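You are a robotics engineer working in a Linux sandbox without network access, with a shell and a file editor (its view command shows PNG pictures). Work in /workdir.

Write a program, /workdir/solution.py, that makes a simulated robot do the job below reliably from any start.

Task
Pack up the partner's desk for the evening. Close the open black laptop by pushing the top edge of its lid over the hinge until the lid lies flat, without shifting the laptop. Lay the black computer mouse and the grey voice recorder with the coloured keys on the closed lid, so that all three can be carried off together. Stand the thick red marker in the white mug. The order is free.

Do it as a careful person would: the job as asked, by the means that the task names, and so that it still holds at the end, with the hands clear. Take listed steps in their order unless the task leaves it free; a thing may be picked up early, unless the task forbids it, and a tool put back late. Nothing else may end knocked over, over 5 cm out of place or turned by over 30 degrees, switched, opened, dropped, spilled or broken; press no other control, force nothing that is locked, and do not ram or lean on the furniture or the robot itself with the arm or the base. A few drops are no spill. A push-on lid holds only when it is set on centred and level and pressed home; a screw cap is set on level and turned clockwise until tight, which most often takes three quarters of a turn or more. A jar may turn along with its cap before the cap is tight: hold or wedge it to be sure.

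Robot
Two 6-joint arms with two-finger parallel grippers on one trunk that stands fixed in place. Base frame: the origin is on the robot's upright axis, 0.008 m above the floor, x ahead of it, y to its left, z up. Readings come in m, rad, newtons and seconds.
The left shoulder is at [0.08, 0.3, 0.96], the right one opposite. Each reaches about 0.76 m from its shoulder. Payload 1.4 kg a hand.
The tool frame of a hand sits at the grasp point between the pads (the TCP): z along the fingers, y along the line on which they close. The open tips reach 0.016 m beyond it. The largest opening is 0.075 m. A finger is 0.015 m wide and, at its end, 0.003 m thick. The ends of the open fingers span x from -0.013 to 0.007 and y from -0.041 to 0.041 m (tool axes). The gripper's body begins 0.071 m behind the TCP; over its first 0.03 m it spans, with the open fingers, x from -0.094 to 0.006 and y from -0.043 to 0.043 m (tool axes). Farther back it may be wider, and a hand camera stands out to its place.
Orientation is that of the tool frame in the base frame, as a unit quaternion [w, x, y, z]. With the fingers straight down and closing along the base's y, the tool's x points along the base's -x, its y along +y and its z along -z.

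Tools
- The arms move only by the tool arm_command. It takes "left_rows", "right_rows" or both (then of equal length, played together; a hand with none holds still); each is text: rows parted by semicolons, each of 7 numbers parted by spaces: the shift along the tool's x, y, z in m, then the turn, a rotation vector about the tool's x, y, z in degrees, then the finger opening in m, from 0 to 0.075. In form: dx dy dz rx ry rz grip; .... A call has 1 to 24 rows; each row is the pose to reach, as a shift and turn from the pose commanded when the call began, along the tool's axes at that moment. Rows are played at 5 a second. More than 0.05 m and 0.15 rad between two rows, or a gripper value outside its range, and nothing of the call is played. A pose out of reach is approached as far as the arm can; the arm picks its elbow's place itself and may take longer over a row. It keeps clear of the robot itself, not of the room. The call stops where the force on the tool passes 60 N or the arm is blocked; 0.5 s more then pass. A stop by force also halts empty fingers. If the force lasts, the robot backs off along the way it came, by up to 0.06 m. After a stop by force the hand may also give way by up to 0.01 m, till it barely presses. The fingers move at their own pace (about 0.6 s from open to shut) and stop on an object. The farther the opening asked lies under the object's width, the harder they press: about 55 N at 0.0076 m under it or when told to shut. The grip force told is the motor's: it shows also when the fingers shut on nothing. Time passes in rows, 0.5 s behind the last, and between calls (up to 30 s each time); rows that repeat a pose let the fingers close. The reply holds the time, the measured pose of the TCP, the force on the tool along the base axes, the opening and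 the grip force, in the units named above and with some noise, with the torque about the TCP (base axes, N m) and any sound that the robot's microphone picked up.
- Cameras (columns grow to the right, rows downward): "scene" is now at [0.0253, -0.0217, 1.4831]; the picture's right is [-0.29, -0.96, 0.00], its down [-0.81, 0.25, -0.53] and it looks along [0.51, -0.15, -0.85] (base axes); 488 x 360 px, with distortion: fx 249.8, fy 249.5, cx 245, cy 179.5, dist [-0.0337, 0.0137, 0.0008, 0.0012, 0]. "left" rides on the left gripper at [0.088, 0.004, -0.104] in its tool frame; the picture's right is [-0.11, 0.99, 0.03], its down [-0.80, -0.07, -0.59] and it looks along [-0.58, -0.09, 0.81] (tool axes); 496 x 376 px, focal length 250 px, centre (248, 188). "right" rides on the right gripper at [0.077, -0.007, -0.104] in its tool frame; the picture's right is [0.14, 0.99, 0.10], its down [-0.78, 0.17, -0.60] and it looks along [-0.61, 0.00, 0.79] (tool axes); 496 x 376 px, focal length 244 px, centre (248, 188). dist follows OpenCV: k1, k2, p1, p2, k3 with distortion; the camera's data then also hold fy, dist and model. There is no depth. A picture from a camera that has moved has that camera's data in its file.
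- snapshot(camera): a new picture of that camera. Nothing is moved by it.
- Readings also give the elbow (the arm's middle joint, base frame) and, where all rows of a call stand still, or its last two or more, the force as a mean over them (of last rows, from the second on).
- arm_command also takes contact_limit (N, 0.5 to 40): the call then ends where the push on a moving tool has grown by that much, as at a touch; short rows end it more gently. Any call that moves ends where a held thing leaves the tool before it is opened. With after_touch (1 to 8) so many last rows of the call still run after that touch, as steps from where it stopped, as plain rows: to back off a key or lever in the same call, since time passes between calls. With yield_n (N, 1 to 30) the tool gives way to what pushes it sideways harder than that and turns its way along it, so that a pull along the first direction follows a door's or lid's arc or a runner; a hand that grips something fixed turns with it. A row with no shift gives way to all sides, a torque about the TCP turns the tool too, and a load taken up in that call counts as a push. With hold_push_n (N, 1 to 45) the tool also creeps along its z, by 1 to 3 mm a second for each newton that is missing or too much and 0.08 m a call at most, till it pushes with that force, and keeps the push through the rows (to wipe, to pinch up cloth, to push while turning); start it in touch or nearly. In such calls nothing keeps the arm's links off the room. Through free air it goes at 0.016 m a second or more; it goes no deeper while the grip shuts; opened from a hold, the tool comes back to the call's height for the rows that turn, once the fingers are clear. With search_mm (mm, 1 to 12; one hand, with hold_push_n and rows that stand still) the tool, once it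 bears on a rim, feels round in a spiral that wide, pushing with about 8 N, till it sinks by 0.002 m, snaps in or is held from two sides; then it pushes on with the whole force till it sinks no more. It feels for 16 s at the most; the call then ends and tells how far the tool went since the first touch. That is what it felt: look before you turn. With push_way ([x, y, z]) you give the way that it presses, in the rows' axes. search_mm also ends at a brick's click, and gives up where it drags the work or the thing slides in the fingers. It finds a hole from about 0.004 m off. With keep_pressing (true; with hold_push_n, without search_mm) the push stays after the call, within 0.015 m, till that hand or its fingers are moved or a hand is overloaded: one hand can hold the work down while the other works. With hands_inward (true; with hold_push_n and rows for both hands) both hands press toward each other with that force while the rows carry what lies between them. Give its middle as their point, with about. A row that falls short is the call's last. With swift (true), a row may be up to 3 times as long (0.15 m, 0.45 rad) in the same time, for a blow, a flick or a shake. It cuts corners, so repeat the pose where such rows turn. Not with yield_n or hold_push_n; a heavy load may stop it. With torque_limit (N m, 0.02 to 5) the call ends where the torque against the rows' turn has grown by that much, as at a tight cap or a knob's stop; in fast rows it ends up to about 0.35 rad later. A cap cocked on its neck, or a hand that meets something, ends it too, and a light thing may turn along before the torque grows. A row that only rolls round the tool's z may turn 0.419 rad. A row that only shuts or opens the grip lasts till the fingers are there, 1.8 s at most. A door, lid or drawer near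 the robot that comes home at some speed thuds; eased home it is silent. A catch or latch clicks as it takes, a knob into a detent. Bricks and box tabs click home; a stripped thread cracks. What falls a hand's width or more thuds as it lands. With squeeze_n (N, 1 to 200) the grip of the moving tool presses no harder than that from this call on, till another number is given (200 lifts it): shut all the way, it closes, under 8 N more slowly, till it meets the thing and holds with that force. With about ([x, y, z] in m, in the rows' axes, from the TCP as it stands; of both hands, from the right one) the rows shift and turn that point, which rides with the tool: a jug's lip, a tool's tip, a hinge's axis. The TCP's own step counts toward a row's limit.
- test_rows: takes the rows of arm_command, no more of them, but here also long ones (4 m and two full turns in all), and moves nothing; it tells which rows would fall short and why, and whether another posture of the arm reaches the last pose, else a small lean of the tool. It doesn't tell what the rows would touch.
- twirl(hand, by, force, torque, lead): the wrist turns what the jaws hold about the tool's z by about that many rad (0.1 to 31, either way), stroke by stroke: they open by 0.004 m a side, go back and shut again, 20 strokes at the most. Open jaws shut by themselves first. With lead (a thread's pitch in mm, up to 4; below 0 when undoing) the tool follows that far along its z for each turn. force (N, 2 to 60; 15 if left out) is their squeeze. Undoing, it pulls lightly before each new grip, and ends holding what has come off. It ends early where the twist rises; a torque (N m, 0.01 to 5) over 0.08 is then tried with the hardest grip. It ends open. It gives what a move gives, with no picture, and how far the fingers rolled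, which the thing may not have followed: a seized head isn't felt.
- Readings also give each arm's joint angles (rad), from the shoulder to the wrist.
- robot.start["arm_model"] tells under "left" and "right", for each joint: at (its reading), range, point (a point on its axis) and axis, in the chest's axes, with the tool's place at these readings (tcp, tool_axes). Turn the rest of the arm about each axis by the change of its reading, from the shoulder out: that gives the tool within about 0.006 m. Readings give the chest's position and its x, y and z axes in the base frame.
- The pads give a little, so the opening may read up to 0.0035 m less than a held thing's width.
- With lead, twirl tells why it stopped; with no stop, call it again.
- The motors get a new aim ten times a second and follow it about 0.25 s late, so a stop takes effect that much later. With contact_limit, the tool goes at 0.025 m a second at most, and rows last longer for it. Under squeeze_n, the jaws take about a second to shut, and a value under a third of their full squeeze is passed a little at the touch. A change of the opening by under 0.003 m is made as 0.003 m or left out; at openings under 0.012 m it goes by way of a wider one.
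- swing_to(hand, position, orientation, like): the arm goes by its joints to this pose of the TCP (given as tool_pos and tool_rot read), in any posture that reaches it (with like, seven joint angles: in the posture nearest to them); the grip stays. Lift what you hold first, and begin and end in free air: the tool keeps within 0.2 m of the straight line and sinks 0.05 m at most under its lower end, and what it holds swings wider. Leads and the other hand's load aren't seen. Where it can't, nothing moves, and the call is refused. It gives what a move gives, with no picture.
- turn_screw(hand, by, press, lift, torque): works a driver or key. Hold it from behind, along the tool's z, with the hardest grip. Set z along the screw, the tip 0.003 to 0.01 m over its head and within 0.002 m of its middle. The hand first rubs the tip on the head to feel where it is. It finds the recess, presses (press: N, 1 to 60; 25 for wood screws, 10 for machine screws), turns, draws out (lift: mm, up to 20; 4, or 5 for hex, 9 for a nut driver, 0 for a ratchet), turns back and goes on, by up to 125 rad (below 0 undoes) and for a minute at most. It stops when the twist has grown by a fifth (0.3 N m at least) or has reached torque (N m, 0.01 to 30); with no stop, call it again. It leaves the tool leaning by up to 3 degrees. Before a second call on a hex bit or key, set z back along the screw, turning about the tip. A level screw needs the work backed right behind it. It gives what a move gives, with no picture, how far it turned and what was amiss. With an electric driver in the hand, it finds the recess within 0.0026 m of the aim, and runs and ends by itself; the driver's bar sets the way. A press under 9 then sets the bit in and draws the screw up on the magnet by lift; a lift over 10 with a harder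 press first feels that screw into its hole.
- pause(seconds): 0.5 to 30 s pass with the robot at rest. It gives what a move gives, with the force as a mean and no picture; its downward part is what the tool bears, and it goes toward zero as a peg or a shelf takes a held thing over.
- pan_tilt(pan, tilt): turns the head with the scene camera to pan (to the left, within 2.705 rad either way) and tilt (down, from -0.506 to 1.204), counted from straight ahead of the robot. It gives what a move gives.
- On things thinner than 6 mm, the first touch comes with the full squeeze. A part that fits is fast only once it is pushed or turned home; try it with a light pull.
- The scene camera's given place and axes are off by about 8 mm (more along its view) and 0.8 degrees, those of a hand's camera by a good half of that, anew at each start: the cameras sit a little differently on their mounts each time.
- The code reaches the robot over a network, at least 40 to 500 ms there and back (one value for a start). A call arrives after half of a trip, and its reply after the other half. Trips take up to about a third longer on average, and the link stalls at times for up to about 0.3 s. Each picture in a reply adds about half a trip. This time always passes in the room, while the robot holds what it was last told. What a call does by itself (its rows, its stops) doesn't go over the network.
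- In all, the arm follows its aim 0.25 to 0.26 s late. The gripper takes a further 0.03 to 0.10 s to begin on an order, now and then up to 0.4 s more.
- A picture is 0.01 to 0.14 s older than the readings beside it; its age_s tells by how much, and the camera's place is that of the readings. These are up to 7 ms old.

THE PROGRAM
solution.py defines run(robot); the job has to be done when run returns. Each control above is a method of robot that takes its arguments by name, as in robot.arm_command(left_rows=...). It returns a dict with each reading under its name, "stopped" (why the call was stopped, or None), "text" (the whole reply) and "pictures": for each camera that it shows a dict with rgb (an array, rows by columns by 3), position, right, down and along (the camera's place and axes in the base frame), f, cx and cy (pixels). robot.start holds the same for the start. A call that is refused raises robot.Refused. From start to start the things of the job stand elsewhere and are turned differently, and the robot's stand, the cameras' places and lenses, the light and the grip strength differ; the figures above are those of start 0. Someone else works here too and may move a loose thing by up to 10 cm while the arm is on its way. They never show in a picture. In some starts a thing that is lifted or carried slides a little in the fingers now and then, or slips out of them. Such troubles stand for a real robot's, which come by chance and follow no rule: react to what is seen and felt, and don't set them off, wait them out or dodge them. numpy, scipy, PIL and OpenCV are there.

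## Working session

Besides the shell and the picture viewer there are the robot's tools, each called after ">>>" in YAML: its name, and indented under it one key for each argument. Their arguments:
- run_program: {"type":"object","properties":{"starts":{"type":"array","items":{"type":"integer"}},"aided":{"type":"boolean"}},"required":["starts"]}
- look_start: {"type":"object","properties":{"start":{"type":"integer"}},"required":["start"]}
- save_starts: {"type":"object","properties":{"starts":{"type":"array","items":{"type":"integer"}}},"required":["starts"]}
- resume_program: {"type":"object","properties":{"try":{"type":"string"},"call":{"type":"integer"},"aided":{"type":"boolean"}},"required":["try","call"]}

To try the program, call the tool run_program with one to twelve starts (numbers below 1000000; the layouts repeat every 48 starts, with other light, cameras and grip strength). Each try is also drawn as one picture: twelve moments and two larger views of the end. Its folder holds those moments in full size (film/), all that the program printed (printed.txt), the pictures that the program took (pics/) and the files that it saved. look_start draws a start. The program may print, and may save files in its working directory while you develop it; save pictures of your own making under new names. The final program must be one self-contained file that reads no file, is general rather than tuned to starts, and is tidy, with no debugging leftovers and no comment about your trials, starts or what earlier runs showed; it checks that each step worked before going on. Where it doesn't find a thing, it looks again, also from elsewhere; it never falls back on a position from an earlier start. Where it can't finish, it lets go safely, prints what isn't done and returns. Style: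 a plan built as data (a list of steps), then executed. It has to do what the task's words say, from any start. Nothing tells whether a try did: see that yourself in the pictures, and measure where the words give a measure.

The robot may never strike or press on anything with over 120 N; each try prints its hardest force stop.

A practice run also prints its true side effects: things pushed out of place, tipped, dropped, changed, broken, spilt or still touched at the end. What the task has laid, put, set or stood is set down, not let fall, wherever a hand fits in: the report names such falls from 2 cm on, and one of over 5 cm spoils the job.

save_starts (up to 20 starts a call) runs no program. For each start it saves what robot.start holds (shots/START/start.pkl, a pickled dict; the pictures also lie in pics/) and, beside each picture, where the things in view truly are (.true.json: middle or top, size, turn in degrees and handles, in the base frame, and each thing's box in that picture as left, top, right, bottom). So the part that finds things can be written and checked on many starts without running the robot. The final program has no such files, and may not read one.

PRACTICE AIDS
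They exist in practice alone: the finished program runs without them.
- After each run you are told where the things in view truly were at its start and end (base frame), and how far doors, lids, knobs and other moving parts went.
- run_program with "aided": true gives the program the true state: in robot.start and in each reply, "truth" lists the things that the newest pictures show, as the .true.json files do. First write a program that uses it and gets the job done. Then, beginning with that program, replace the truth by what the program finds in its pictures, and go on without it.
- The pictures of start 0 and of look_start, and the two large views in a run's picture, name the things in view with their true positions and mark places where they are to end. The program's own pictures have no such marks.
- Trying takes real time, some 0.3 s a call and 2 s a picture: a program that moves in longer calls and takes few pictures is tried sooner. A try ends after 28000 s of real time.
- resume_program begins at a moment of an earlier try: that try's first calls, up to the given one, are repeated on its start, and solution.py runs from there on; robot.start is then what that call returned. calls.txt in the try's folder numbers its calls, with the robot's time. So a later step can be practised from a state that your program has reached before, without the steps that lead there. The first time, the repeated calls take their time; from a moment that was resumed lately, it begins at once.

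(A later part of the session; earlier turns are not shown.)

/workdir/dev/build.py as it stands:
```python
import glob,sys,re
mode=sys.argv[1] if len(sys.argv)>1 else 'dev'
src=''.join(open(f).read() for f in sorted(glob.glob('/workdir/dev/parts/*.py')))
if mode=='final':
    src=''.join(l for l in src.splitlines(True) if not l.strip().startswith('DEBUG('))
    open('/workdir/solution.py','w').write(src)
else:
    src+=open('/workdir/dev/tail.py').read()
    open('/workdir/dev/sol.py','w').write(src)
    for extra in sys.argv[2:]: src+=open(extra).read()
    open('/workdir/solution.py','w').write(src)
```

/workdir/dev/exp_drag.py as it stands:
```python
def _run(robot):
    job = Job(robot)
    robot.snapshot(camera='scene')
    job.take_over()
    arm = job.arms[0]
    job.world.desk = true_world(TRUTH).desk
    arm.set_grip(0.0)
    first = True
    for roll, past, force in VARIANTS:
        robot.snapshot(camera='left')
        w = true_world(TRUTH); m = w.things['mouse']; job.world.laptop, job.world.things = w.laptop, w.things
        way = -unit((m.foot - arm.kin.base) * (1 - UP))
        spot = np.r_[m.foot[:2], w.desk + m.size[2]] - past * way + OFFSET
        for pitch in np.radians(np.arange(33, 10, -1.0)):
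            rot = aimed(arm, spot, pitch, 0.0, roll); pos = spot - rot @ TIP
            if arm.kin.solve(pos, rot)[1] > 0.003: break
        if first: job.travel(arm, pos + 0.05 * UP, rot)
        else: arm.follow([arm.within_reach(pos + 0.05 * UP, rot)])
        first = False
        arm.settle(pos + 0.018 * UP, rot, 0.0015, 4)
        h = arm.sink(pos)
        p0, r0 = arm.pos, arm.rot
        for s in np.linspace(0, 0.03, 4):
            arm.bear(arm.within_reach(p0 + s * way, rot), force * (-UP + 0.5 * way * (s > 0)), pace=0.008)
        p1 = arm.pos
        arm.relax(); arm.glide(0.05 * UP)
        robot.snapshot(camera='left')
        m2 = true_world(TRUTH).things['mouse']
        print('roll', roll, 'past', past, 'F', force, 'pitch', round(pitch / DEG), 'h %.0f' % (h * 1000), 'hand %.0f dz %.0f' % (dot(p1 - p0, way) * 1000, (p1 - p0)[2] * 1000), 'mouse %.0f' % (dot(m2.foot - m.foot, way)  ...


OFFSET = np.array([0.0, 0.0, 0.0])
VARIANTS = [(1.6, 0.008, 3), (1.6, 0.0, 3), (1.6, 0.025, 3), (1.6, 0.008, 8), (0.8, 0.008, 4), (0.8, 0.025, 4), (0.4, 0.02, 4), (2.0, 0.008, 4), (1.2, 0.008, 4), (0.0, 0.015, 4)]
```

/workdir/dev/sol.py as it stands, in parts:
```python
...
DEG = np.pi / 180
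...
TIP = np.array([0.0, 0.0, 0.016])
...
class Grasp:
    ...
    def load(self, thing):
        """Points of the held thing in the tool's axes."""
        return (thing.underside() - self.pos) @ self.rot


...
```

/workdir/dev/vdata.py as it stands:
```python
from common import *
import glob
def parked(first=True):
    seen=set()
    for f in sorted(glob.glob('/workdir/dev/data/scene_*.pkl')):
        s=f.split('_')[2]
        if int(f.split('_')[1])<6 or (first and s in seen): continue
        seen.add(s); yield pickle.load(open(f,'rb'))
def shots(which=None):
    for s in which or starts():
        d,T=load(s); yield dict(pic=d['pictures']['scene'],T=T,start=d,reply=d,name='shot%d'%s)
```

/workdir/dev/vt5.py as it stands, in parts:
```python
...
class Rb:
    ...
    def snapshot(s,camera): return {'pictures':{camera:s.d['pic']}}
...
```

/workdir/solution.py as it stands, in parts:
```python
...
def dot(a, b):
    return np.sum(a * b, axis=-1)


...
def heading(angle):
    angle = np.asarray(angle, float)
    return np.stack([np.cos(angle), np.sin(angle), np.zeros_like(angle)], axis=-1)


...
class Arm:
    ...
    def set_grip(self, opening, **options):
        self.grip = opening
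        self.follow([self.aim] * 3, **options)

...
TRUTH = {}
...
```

```bash
cd /workdir/dev && python3 - <<'E'
s=open('exp_drag.py').read()
s=s.replace("for roll, past, force in VARIANTS","for roll, past, force, along in VARIANTS")
s=s.replace("        spot = np.r_","        if along: way = heading(m.yaw) * np.sign(dot(heading(m.yaw), way))\n        spot = np.r_")
s=s.replace("print('roll'","print(along, 'roll'")
s=s.replace("        p1 = arm.pos\n","            T = TRUTH['computer mouse']; tr.append('%.0f/%.0f' % (dot(np.array(T['centre']) - m.foot, way) * 1000, np.ptp(T['foot_top_z']) * 1000))\n        p1 = arm.pos\n").replace("        p0, r0 = arm.pos, arm.rot\n","        p0, r0, tr = arm.pos, arm.rot, []\n        robot.snapshot(camera='left')\n").replace("way) * 1000))\n\n","way) * 1000), *tr)\n\n")
s=s[:s.index('VARIANTS = [')]+"VARIANTS = [(1.6, 0.015, 3, 0), (-1.6, 0.012, 3, 0), (-1.6, 0.02, 3, 0), (1.6, 0.012, 1.5, 0), (1.6, 0.008, 3, 1), (1.6, 0.02, 3, 1), (-1.6, 0.008, 3, 1), (-1.6, 0.02, 3, 1), (1.6, 0.035, 3, 1)]\n"
open('exp_drag.py','w').write(s)
E
python3 build.py dev; cat exp_drag.py >> ../solution.py
```

```text
(no output)
```

>>> resume_program:
  try: "029_start33"
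  call: 178
  aided: true

```text
start 33: the program ran to its end; ended at 450 s after 209 calls; force stops 0; side effects: none; picture: runs/032_start33/film.png
truly, at the start (base frame, m): partner laptop lid middle [0.479, -0.266, 0.889], turned to 105.0 degrees (shut 0.0, open 105.0); computer mouse middle [0.724, 0.098, 0.772], turned 130.0 degrees; partner laptop middle [0.628, -0.235, 0.759], turned 102.0 degrees; voice recorder middle [0.549, 0.128, 0.763], turned -90.0 degrees; marker middle [0.532, 0.271, 0.761], turned -36.0 degrees; mug middle [0.735, 0.224, 0.799], turned -107.0 degrees; voice recorder play key middle [0.501, 0.128, 0.775], slid to -0.0 (shut 0.0, open 0.002); voice recorder stop key middle [0.523, 0.128, 0.775], slid to -0.0 (shut 0.0, open 0.002); voice recorder record key middle [0.545, 0.128, 0.775], slid to -0.0 (shut 0.0, open 0.002); partner laptop print key middle [0.555, -0.097, 0.766], slid to -0.0 (shut 0.0, open 0.002)
truly, at the end (base frame, m): partner laptop lid middle [0.627, -0.233, 0.773], turned to -0.0 degrees (shut 0.0, open 105.0); computer mouse middle [0.695, 0.089, 0.772], turned 129.0 degrees; partner laptop middle [0.626, -0.234, 0.759], turned 102.0 degrees; voice recorder middle [0.647, -0.316, 0.787], turned -70.0 degrees; marker middle [0.532, 0.271, 0.761], turned -36.0 degrees; mug middle [0.735, 0.224, 0.799], turned -107.0 degrees; court diary middle [0.968, 0.174, 0.792], turned -78.0 degrees; paper stack middle [0.999, 0.175, 0.766], turned -78.0 degrees; costs sheet middle [0.911, -0.189, 0.752], its own corners [[0.955, -0.109, 0.752], [0.851, -0.12, 0.752], [0.866, -0.268, 0.752], [0.971, -0.257, 0.752]], 100% lying open; summons sheet middle [0.873, 0.463, 0.752], its own corners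 [[0.714, 0.552, 0.752], [0.737, 0.343, 0.752], [1.032, 0.374, 0.752], [1.01, 0.583, 0.752]], 100% lying open; voice recorder record key middle [0.644, -0.317, 0.8], slid to -0.0 (shut 0.0, open 0.002); voice recorder play key middle [0.603, -0.333, 0.8], slid to -0.0 (shut 0.0, open 0.002); voice recorder stop key middle [0.623, -0.325, 0.8], slid to -0.0 (shut 0.0, open 0.002)
truly, parts that move: partner laptop lid turns from 0 (shut) to 105 (open) degrees: 105 at the start, -0 to 105 on the way, -0 at the end; voice recorder play key slides from 0 (shut) to 2 (open) mm: -0 at the start, -0 to -0 on the way, -0 at the end; voice recorder stop key slides from 0 (shut) to 2 (open) mm: -0 at the start, -0 to -0 on the way, -0 at the end; voice recorder record key slides from 0 (shut) to 2 (open) mm: -0 at the start, -0 to -0 on the way, -0 at the end; partner laptop print key slides from 0 (shut) to 2 (open) mm: -0 at the start, -0 to -0 on the way, -0 at the end
0 roll 1.6 past 0.015 F 3 pitch 33 h 19 hand 34 dz -14 mouse 5 0/41 4/54 5/55 5/56
0 roll -1.6 past 0.012 F 3 pitch 33 h 6 hand 28 dz -1 mouse 1 -2/48 0/55 1/56 1/55
0 roll -1.6 past 0.02 F 3 pitch 33 h 5 hand 26 dz 2 mouse 3 -2/48 -0/52 1/55 3/56
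0 roll 1.6 past 0.012 F 1.5 pitch 33 h 8 hand 29 dz -2 mouse 1 -2/50 0/55 1/55 2/56
1 roll 1.6 past 0.008 F 3 pitch 33 h 9 hand 34 dz -3 mouse 4 -1/55 1/55 2/55 4/55
1 roll 1.6 past 0.02 F 3 pitch 33 h 8 hand 28 dz -0 mouse 6 1/52 0/53 4/55 6/55
1 roll -1.6 past 0.008 F 3 pitch 33 h 7 hand 38 dz -4 mouse 3 0/55 1/55 1/55 3/55
1 roll -1.6 past 0.02 F 3 pitch 33 h 6 hand 27 dz 1 mouse 3 -0/50 -1/52 1/54 3/54
1 roll 1.6 past 0.035 F 3 pitch 33 h 6 hand 28 dz 1 mouse 9 0/54 1/55 5/54 8/48
```

```bash
cd /workdir/dev && python3 - <<'E'
s=open('exp_drag.py').read()
s=s.replace("for roll, past, force, along in VARIANTS:\n","for roll, past, force, along, opening in VARIANTS:\n        arm.set_grip(opening)\n")
s=s.replace("print(along, 'roll'","print(along, opening, 'roll'").replace("np.arange(33, 10, -1.0)","np.arange(35, 10, -1.0)")
s=s[:s.index('VARIANTS = [')]+"VARIANTS = [(0.0, 0.008, 3, 0, 0.02), (0.0, 0.008, 3, 0, 0.04), (0.0, 0.015, 3, 0, 0.04), (0.0, 0.008, 3, 0, 0.06), (0.0, 0.015, 3, 0, 0.06), (0.0, 0.008, 3, 0, 0.075), (0.0, 0.02, 3, 0, 0.075)]\n"
open('exp_drag.py','w').write(s)
E
python3 build.py dev; cat exp_drag.py >> ../solution.py
```

```text
(no output)
```

>>> resume_program:
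  try: "029_start33"
  call: 178
  aided: true

```text
start 33: the program ran to its end; ended at 408 s after 179 calls; force stops 0; side effects: the hand isn't clear of partner mouse; picture: runs/033_start33/film.png
truly, at the start (base frame, m): partner laptop lid middle [0.479, -0.266, 0.889], turned to 105.0 degrees (shut 0.0, open 105.0); computer mouse middle [0.724, 0.098, 0.772], turned 130.0 degrees; partner laptop middle [0.628, -0.235, 0.759], turned 102.0 degrees; voice recorder middle [0.549, 0.128, 0.763], turned -90.0 degrees; marker middle [0.532, 0.271, 0.761], turned -36.0 degrees; mug middle [0.735, 0.224, 0.799], turned -107.0 degrees; voice recorder play key middle [0.501, 0.128, 0.775], slid to -0.0 (shut 0.0, open 0.002); voice recorder stop key middle [0.523, 0.128, 0.775], slid to -0.0 (shut 0.0, open 0.002); voice recorder record key middle [0.545, 0.128, 0.775], slid to -0.0 (shut 0.0, open 0.002); partner laptop print key middle [0.555, -0.097, 0.766], slid to -0.0 (shut 0.0, open 0.002)
truly, at the end (base frame, m): partner laptop lid middle [0.627, -0.233, 0.773], turned to -0.0 degrees (shut 0.0, open 105.0); computer mouse middle [0.709, 0.108, 0.772], turned 91.0 degrees; partner laptop middle [0.626, -0.234, 0.759], turned 102.0 degrees; voice recorder middle [0.647, -0.316, 0.787], turned -70.0 degrees; marker middle [0.532, 0.271, 0.761], turned -36.0 degrees; mug middle [0.735, 0.224, 0.799], turned -107.0 degrees; court diary middle [0.968, 0.174, 0.792], turned -78.0 degrees; paper stack middle [0.999, 0.175, 0.766], turned -78.0 degrees; costs sheet middle [0.911, -0.189, 0.752], its own corners [[0.955, -0.109, 0.752], [0.851, -0.12, 0.752], [0.866, -0.268, 0.752], [0.971, -0.257, 0.752]], 100% lying open; summons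 sheet middle [0.873, 0.463, 0.752], its own corners [[0.714, 0.552, 0.752], [0.737, 0.343, 0.752], [1.032, 0.374, 0.752], [1.01, 0.583, 0.752]], 100% lying open; voice recorder play key middle [0.603, -0.333, 0.8], slid to -0.0 (shut 0.0, open 0.002); voice recorder record key middle [0.644, -0.317, 0.8], slid to -0.0 (shut 0.0, open 0.002); voice recorder stop key middle [0.623, -0.325, 0.8], slid to -0.0 (shut 0.0, open 0.002)
truly, parts that move: partner laptop lid turns from 0 (shut) to 105 (open) degrees: 105 at the start, -0 to 105 on the way, -0 at the end; voice recorder play key slides from 0 (shut) to 2 (open) mm: -0 at the start, -0 to -0 on the way, -0 at the end; voice recorder stop key slides from 0 (shut) to 2 (open) mm: -0 at the start, -0 to -0 on the way, -0 at the end; voice recorder record key slides from 0 (shut) to 2 (open) mm: -0 at the start, -0 to -0 on the way, -0 at the end; partner laptop print key slides from 0 (shut) to 2 (open) mm: -0 at the start, -0 to -0 on the way, -0 at the end
0 0.02 roll 0.0 past 0.008 F 3 pitch 35 h 12 hand 31 dz -6 mouse 5 0/40 1/44 5/55 5/55
0 0.04 roll 0.0 past 0.008 F 3 pitch 35 h 11 hand 31 dz -6 mouse 0 -1/52 0/55 0/55 0/55
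0 0.04 roll 0.0 past 0.015 F 3 pitch 35 h 9 hand 30 dz -3 mouse 0 0/55 0/56 -1/53 0/55
0 0.06 roll 0.0 past 0.008 F 3 pitch 35 h 13 hand 38 dz -18 mouse 1 0/56 0/55 1/55 1/55
0 0.06 roll 0.0 past 0.015 F 3 pitch 35 h 8 hand 39 dz -22 mouse 12 0/56 2/56 7/52 11/40
0 0.075 roll 0.0 past 0.008 F 3 pitch 35 h -29 hand 26 dz -0 mouse 0 0/40 0/40 0/40 0/40
0 0.075 roll 0.0 past 0.02 F 3 pitch 35 h 11 hand 50 dz -39 mouse 0 0/40 0/40 0/40 0/40
```

```bash
cd /workdir/dev && python3 - <<'E'
import pickle,numpy as np,cv2,glob
from sol import *
log=pickle.load(open('/workdir/runs/033_start33/log.pkl','rb'))
sn=[(r['pictures']['left']['position'][2],i) for i,(n,kw,r) in enumerate(log) if n=='snapshot' and kw['camera']=='left']
z,i=min(sn); print(z,i)
for k in range(i-9,i+5):
    n,kw,r=log[k]
    if n!='arm_command': continue
    R=Rotation.from_quat(np.roll(r['left_tool_rot'],-1)).as_matrix(); p=np.array(r['left_tool_pos'])
    print(k,np.round((p+R@TIP)*1000).astype(int),'pitch %.1f'%(np.arcsin(-R[2,2])/DEG),r['left_force'],r['left_moment'])
r=log[i-1][2]; R=Rotation.from_quat(np.roll(r['left_tool_rot'],-1)).as_matrix(); print('lens',R.T@(log[i][2]['pictures']['left']['position']-np.array(r['left_tool_pos'])))
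print(log[i][2]['time'] if 'time' in log[i][2] else '', sorted(glob.glob('/workdir/runs/033_start33/film/*')))
cv2.imwrite('/tmp/a.png',log[i][2]['pictures']['left']['rgb'][...,::-1])
L=[]
for s in range(36):
    d=pickle.load(open('/workdir/shots/%d/start.pkl'%s,'rb'))
    for side in ('left','right'):
        R=Rotation.from_quat(np.roll(d[side+'_tool_rot'],-1)).as_matrix(); L.append(R.T@(d['pictures'][side]['position']-np.array(d[side+'_tool_pos'])))
print(np.min(L,0),np.max(L,0))
E
```

```text
0.7623 143
134 [718 106 794] pitch 34.1 [-4.5, 1.1, 2.4] [0.05, 0.05, 0.01]
135 [719 105 793] pitch 33.6 [2.5, -0.1, 2.4] [0.08, 0.09, 0.0]
136 [718 106 787] pitch 33.7 [-0.6, -0.8, 1.5] [0.04, 0.06, 0.07]
137 [718 106 782] pitch 33.7 [0.6, -0.4, 2.3] [0.07, 0.08, 0.07]
138 [716 106 777] pitch 33.7 [-0.3, -0.3, 1.6] [0.05, 0.08, -0.02]
139 [715 106 769] pitch 34.1 [-6.6, 2.1, 3.2] [0.01, -0.01, -0.01]
140 [715 106 764] pitch 34.2 [-7.5, 2.5, 2.3] [0.05, 0.03, 0.02]
141 [718 106 764] pitch 33.8 [-9.6, 2.9, 3.8] [0.09, 0.07, 0.06]
142 [720 105 764] pitch 33.2 [-9.4, 3.1, 5.0] [0.07, 0.05, 0.01]
145 [719 106 763] pitch 34.9 [-5.6, 0.7, 2.6] [0.08, -0.09, 0.04]
147 [714 108 763] pitch 34.0 [9.8, -2.4, 0.7] [0.08, -0.05, -0.03]
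lens [ 0.08101468  0.01044039 -0.10523155]
 ['/workdir/runs/033_start33/film/00_246s.png', '/workdir/runs/033_start33/film/01_247s.png', '/workdir/runs/033_start33/film/02_248s.png', '/workdir/runs/033_start33/film/03_261s.png', '/workdir/runs/033_start33/film/04_276s.png', '/workdir/runs/033_start33/film/05_291s.png', '/workdir/runs/033_start33/film/06_323s.png', '/workdir/runs/033_start33/film/07_341s.png', '/workdir/runs/033_start33/film/08_359s.png', '/workdir/runs/033_start33/film/09_378s.png', '/workdir/runs/033_start33/film/10_398s.png', '/workdir/runs/033_start33/film/11_408s.png']
[ 0.07513425 -0.01399045 -0.10816914] [ 0.09027293  0.01499857 -0.10166979]
```

View /tmp/a.png

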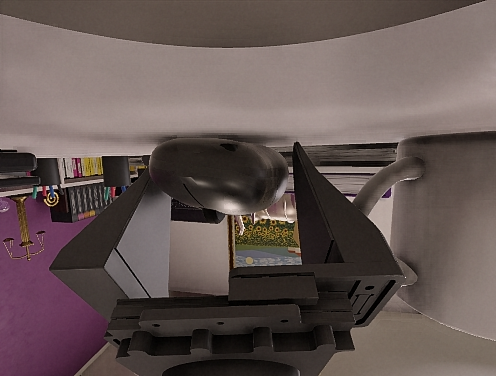

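```bash
cd /workdir/dev && wc -l parts/*.py && cat parts/10_geometry.py parts/20_arm.py
```

```text
  149 parts/10_geometry.py
  207 parts/20_arm.py
  151 parts/30_world.py
  349 parts/40_vision.py
  512 parts/50_planning.py
  384 parts/60_steps.py
 1752 total
"""Packs up the desk: shuts the laptop, lays the mouse and the recorder on it, stands the marker in the mug."""

import itertools
from dataclasses import dataclass, field, replace
from typing import Callable

import cv2
import numpy as np
from scipy import ndimage
from scipy.interpolate import interp1d
from scipy.optimize import least_squares, minimize
from scipy.spatial.transform import Rotation

UP = np.array([0.0, 0.0, 1.0])
DEG = np.pi / 180


class Setback(Exception):
    """A step did not go as meant; it may be tried again after a new look."""


# ---------------------------------------------------------------- geometry


def unit(v):
    v = np.asarray(v, float)
    return v / np.maximum(np.linalg.norm(v, axis=-1, keepdims=True), 1e-12)


def dot(a, b):
    return np.sum(a * b, axis=-1)


def wrap(angle, period=2 * np.pi):
    return (angle + period / 2) % period - period / 2


def heading(angle):
    angle = np.asarray(angle, float)
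    return np.stack([np.cos(angle), np.sin(angle), np.zeros_like(angle)], axis=-1)


def turn(vector):
    return Rotation.from_rotvec(vector).as_matrix()


def turn_vector(matrix):
    return Rotation.from_matrix(matrix).as_rotvec()


def frame(yaw):
    """Upright axes whose x points along the heading."""
    cos, sin = np.cos(yaw)[..., None, None], np.sin(yaw)[..., None, None]
    return cos * np.diag(1 - UP) + sin * [[0, -1, 0], [1, 0, 0], [0, 0, 0]] + np.diag(UP)


def carry(points, pos, rot):
    """Points given in the frames (pos, rot), in the base frame."""
    return points @ np.swapaxes(rot, -1, -2) + pos[..., None, :]


def grid(*axes):
    return np.array(list(itertools.product(*axes)), float)


def shortfall(value, least, ample):
    """A cost: nothing above ample, rising to one at least, and prohibitive below that."""
    return np.where(value < least, np.inf, np.clip((ample - value) / (ample - least), 0, 1) ** 2)


class Kinematics:
    """Closed-form model of one arm: a yaw joint, three pitch joints, a sideways joint and a roll."""

    MOVING = [0, 1, 3, 4, 5, 6]

    def __init__(self, model, chest):
        point = np.array(model["point"])[self.MOVING] + chest
        axis = np.array(model["axis"])[self.MOVING]
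        tcp, rot = np.array(model["tcp"]) + chest, np.array(model["tool_axes"]).T
        wrist = point[5] + axis[5] * dot(point[4] - point[5], axis[5])
        self.base = np.array([point[0, 0], point[0, 1], point[1, 2]])
        self.offset = np.linalg.norm(point[1] - self.base)
        self.links = [np.linalg.norm(b - a) for a, b in zip(point[1:4], [point[2], point[3], wrist])]
        self.wrist_in_tool = rot.T @ (wrist - tcp)
        angles = self.solve(tcp, rot)[0]
        across = heading(angles[0] + np.pi / 2)
        own_axes = [UP, across, across, across, unit(np.cross(across, rot[:, 2])), rot[:, 2]]
        self.sign = np.sign(dot(axis, np.array(own_axes)))
        self.zero = np.array(model["at"])[self.MOVING] - self.sign * angles
        ends = (np.array(model["range"])[self.MOVING] - self.zero[:, None]) * self.sign[:, None]
        self.low, self.high = ends.min(axis=1), ends.max(axis=1)

    def solve(self, pos, rot):
        """Angles for tool poses, and the length that the arm has to spare."""
        upper, fore, neck = self.links
        wrist = pos + rot @ self.wrist_in_tool - self.base
        yaw = np.arctan2(wrist[..., 1], wrist[..., 0])
        out, across = heading(yaw), heading(yaw + np.pi / 2)
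        z = rot[..., 2]
        side = -np.arcsin(np.clip(dot(z, across), -1, 1))
        pitch = np.arctan2(-z[..., 2], dot(z, out))
        side_axis = unit(np.cross(across, z))
        roll = np.arctan2(-dot(side_axis, rot[..., 1]), dot(side_axis, rot[..., 0]))
        r = np.hypot(wrist[..., 0], wrist[..., 1]) - self.offset - neck * np.cos(pitch)
        h = wrist[..., 2] + neck * np.sin(pitch)
        span = np.hypot(r, h)
        elbow = np.arccos(np.clip((span ** 2 - upper ** 2 - fore ** 2) / (2 * upper * fore), -1, 1))
        shoulder = -np.arctan2(h, r) - np.arctan2(fore * np.sin(elbow), upper + fore * np.cos(elbow))
        angles = np.stack([yaw, shoulder, elbow, wrap(pitch - shoulder - elbow), side, roll], axis=-1)
        return angles, upper + fore - span

    def chain(self, angles):
        """Shoulder, elbow, last pitch joint and wrist point."""
        out = heading(angles[..., 0])
        points = [self.base + self.offset * out]
        pitches = np.cumsum(angles[..., 1:4], axis=-1)
        for k, length in enumerate(self.links):
            pitch = pitches[..., k, None]
            points.append(points[-1] + length * (np.cos(pitch) * out - np.sin(pitch) * UP))
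        return np.stack(points, axis=-2)

    def pose(self, angles):
        chain = self.chain(angles)
        neck = unit(chain[..., 3, :] - chain[..., 2, :])
        across = heading(angles[..., 0] + np.pi / 2)
        side, roll = angles[..., 4, None], angles[..., 5, None]
        z = np.cos(side) * neck - np.sin(side) * across
        side_axis = np.cross(across, neck)
        x = np.cos(roll) * side_axis + np.sin(roll) * np.cross(z, side_axis)
        rot = np.stack([x, np.cross(z, x), z], axis=-1)
        return chain[..., 3, :] - rot @ self.wrist_in_tool, rot

    def levers(self, angles):
        """How the tool moves with each joint (m per rad), and the joints' axes."""
        chain, (pos, rot) = self.chain(angles), self.pose(angles)
        across = heading(angles[..., 0] + np.pi / 2)
        side_axis = np.cross(across, unit(chain[..., 3, :] - chain[..., 2, :]))
        axes = np.stack([UP + 0 * across, across, across, across, side_axis, rot[..., 2]], axis=-2)
        points = chain[..., [0, 0, 1, 2, 3, 3], :]
        points[..., 0, :] = self.base
        return np.cross(axes, pos[..., None, :] - points), axes

    def from_readings(self, readings):
        return (np.array(readings)[self.MOVING] - self.zero) * self.sign

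    def to_readings(self, angles):
        readings = np.zeros(7)
        readings[self.MOVING] = self.zero + self.sign * angles
        return readings


# ---------------------------------------------------------------- the arms

OPEN = 0.075
TIP = np.array([0.0, 0.0, 0.016])
FINGERS_DOWN = np.diag([-1.0, 1.0, -1.0])
FINGER_FRONT = 0.006
# Sections of a finger from its tip to its root: z, the x of its back, its thickness.
FINGER = np.array([[0.016, -0.006, 0.003], [0.0, -0.015, 0.007], [-0.02, -0.032, 0.012],
                   [-0.038, -0.058, 0.02], [-0.052, -0.094, 0.024], [-0.071, -0.094, 0.024]])
# The part of each joint's friction that is taken up in advance when the joint reverses (rad).
SLACK = np.array([0.003, 0.008, 0.008, 0.004, 0.004, 0.004])
# The torque with which each joint pulls toward its aim (N m per rad).
STIFFNESS = np.array([80.0, 80.0, 80.0, 10.0, 10.0, 10.0])
# How far the tool may lag behind its aim before the arm counts as blocked (m, rad).
MOST_LAG, MOST_SWING = 0.205, 0.545


def finger_points(opening, sections=FINGER):
    return np.vstack([grid(np.linspace(back, FINGER_FRONT, 2 + int(-back / 0.035)),
                           [-opening / 2 - thickness, opening / 2 + thickness], [z])
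                      for z, back, thickness in sections])


class Arm:
    """One arm: its readings, the pose it was last told to take, its shape and its moves."""

    def __init__(self, robot, side):
        self.robot, self.side, self.reply, self.other = robot, side, robot.start, None
        self.kin = Kinematics(robot.start["arm_model"][side], np.array(robot.start["chest position"]))
        self.aim = self.angles
        self.way = np.zeros(6)
        self.grip = OPEN
        self.lens = self.rot.T @ (robot.start["pictures"][side]["position"] - self.pos)
        self.rest = np.array([0.7 * np.sign(self.kin.base[1]), -1.9, 1.85, 1.35, 0.0, 0.0])

    @property
    def pos(self):
        return np.array(self.reply[self.side + "_tool_pos"])

    @property
    def rot(self):
        return Rotation.from_quat(np.roll(self.reply[self.side + "_tool_rot"], -1)).as_matrix()

    @property
    def width(self):
        return self.reply[self.side + "_width"]

    @property
    def angles(self):
        return self.kin.solve(self.pos, self.rot)[0]

    @property
    def push(self):
        """The force with which the tool pushes, told by how far the joints lag behind their aim."""
        levers = self.kin.levers(self.angles)[0] / (STIFFNESS * SLACK)[:, None]
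        return np.linalg.lstsq(levers, (self.aim - self.angles) / SLACK, rcond=None)[0]

    @property
    def stiffness(self):
        """The force for each metre that the tool is kept from its aim."""
        levers = self.kin.levers(self.angles)[0]
        return np.linalg.inv(levers.T / STIFFNESS @ levers + 0.001 * np.eye(3))

    def spheres(self, angles, opening):
        """Middles and radii of spheres that cover the fingers, hand, camera, wrist and forearm."""
        pos, rot = self.kin.pose(angles)
        _, elbow, knuckle, wrist = np.moveaxis(self.kin.chain(angles), -2, 0)
        motor = np.array([self.kin.wrist_in_tool[0], 0.0, -0.12])
        camera = self.lens + [0.005, 0.0, -0.008]
        crest = wrist - 0.04 * np.cross(heading(angles[..., 0] + np.pi / 2), unit(wrist - knuckle))
        forearm = [elbow + share * (knuckle - elbow) for share in (0.25, 0.5, 0.75, 1.0)]
        parts = [(carry(finger_points(opening), pos, rot), 0.0),
                 (carry(grid([-0.09, -0.044, 0.002], [-0.04, 0.0, 0.04], [-0.075, -0.1]), pos, rot), 0.004),
                 (carry(np.linspace(motor, camera, 6)[2:5], pos, rot), 0.005),
                 (carry(camera[None], pos, rot), 0.016),
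                 (carry(motor[None], pos, rot), 0.032),
                 (np.stack([wrist, crest] + forearm, axis=-2), 0.04)]
        return (np.concatenate([points for points, _ in parts], axis=-2),
                np.concatenate([np.full(points.shape[-2], radius) for points, radius in parts]))

    def solids(self):
        """The hand and forearm as they stand, with a margin."""
        points, radii = self.spheres(self.angles, self.width)
        stout = radii > 0.01
        return [Solid(point, np.eye(3), radius * UP, radius)
                for point, radius in zip([self.pos, *points[stout]], np.r_[0.02, radii[stout]] + 0.02)]

    def most_force(self, angles, ways):
        """The greatest force that the joints can give along each way (last but one axis)."""
        levers, axes = self.kin.levers(angles)
        lags = ways @ np.swapaxes(levers, -1, -2) / STIFFNESS
        shift, swing = np.linalg.norm([lags @ levers, lags @ axes], axis=-1)
        room = np.where(lags > 0, (self.kin.high - angles)[..., None, :], (angles - self.kin.low)[..., None, :])
        to_stop = (np.abs(lags) / np.maximum(room - 0.02, 0.001)).max(axis=-1)
        return np.minimum(1 / np.max([shift / MOST_LAG, swing / MOST_SWING, to_stop], axis=0), 36.0)

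    def strain(self, pos, rot):
        """Angles for tool poses, and a cost that grows toward the ends of the reach and of the joints."""
        angles, spare = self.kin.solve(pos, rot)
        room = np.minimum(angles - self.kin.low, self.kin.high - angles)
        room[..., 4] -= 0.2
        return angles, 2 * shortfall(spare, 0.002, 0.025) + 2 * shortfall(room.min(axis=-1), 0.05, 0.25)

    def within_reach(self, pos, rot):
        """Angles for tool poses, each drawn in toward the shoulder as far as it needs."""
        for _ in range(3):
            angles, spare = self.kin.solve(pos, rot)
            pos = pos - heading(angles[..., 0]) * np.maximum(0.001 - spare, 0)[..., None]
        return np.clip(self.kin.solve(pos, rot)[0], self.kin.low + 0.02, self.kin.high - 0.02)

    def rows(self, postures):
        start, axes = self.kin.pose(self.aim)
        pos, rot = self.kin.pose(postures)
        table = np.column_stack([(pos - start) @ axes, turn_vector(axes.T @ rot) / DEG, np.full(len(pos), self.grip)])
        return "; ".join(" ".join(f"{value:.5f}" for value in row) for row in table)

    def follow(self, postures, pace=0.04, **options):
        """Moves through the postures, by at most pace metres a row."""
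        path = [self.aim]
        for posture in postures:
            pos, rot = self.kin.pose(np.linspace(path[-1], posture, 9))
            shift = 8 * np.linalg.norm(np.diff(pos, axis=0), axis=1).max()
            swing = 8 * np.linalg.norm(turn_vector(np.swapaxes(rot[:-1], 1, 2) @ rot[1:]), axis=1).max()
            count = 1 + int(max(shift / pace, swing / 0.11, np.abs(posture - path[-1]).max() / 0.18))
            path.extend(np.linspace(path[-1], posture, count + 1)[1:])
        for step in np.diff(path, axis=0):
            self.way = np.clip(self.way + step / SLACK, -1, 1)
        for part in np.array_split(path[1:], 1 + (len(path) - 2) // 24):
            self.reply = self.other.reply = self.robot.arm_command(**{self.side + "_rows": self.rows(part)}, **options)
            self.aim = part[-1]
            if self.reply["stopped"]:
                self.aim, self.other.aim = self.angles, self.other.angles
                raise Setback(self.reply["stopped"])
            if "out of reach" in self.reply["text"]:
                self.anchor()
                if np.linalg.norm(self.kin.pose(part[-1])[0] - self.pos) > 0.04:
                    raise Setback(f"the {self.side} arm did not get to where it was sent")

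    def glide(self, shift, pace=0.02):
        """Moves in a straight line."""
        pos, rot = self.kin.pose(self.aim)
        shares = np.linspace(0, 1, 2 + int(np.linalg.norm(shift) / pace))[1:]
        self.follow([self.within_reach(pos + share * shift, rot) for share in shares])

    def settle(self, pos, rot, tolerance=0.002, rounds=4):
        """Brings the measured pose to a pose nearby, against sag and friction."""
        goal = self.within_reach(pos, rot)
        pos, rot = self.kin.pose(goal)
        for _ in range(rounds):
            if np.linalg.norm(pos - self.pos) < tolerance and np.linalg.norm(turn_vector(rot.T @ self.rot)) < 0.02:
                return
            miss = goal - self.angles
            step = np.where(np.abs(miss) > 0.0015, miss + SLACK * (np.sign(miss) - self.way), 0.0)
            self.follow([self.within_reach(*self.kin.pose(self.aim + step))], pace=0.015)

    def bear(self, posture, force, extra=0 * UP, pace=0.02):
        """Aims so that the tool pushes at the posture; what the arm cannot give is taken off the extra first."""
        forces = np.vstack([np.linspace(force + extra, force, 10), np.linspace(force, 0 * UP, 50)])
        pos, rot = self.kin.pose(posture + forces @ self.kin.levers(posture)[0].T / STIFFNESS)
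        shift, swing = np.linalg.norm([pos - self.pos, turn_vector(self.rot.T @ rot)], axis=-1)
        for aim in self.within_reach(pos, rot)[(shift < MOST_LAG) & (swing < MOST_SWING)][::6]:
            if self.may_aim(aim):
                self.follow([aim], pace)
                return

    def press(self, force):
        """Lets the robot's force control push for a moment; the aim is then unknown until the arm is anchored."""
        way = unit(force) @ self.kin.pose(self.aim)[1]
        self.follow([self.aim] * 8, hold_push_n=float(np.linalg.norm(force)), push_way=way.tolist(), keep_pressing=True)

    def may_aim(self, posture):
        return "fall short" not in self.robot.test_rows(**{self.side + "_rows": self.rows(posture[None])})["text"]

    def relax(self):
        self.follow([self.within_reach(self.pos, self.rot)])

    def set_grip(self, opening, **options):
        self.grip = opening
        self.follow([self.aim] * 3, **options)

    def anchor(self):
        """Gives the robot a known aim again, from which later rows count."""
        angles = self.within_reach(self.pos, self.rot)
        pos, rot = self.kin.pose(angles)
        try:
            self.reply = self.robot.swing_to(hand=self.side, position=pos.tolist(),
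                                             orientation=np.roll(Rotation.from_matrix(rot).as_quat(), 1).tolist(),
                                             like=self.kin.to_readings(angles).tolist())
        except self.robot.Refused:
            pass
        self.aim = angles

    def sink(self, goal, near=0.004):
        """Goes down toward the goal and past it until the tool bears, more gently once near; gives its height over it."""
        lag = 0.0
        for _ in range(30):
            offset = self.pos - goal
            if lag > np.interp(offset[2] - near, [0.0, 0.012], [0.008, 0.022]) or offset[2] < -0.035:
                break
            step = np.clip(offset[2] - near - 0.006, 0.005, 0.012)
            self.glide(-0.6 * (lag < 0.003) * np.clip(offset, -0.008, 0.008) * (1 - UP) - step * UP)
            sunk = offset[2] - (self.pos - goal)[2]
            lag = lag + step - sunk if sunk < 0.55 * step else 0.0
            DEBUG('   sink', np.round((self.pos - goal) * 1000, 1), round(lag * 1000))
        return (self.pos - goal)[2]
```

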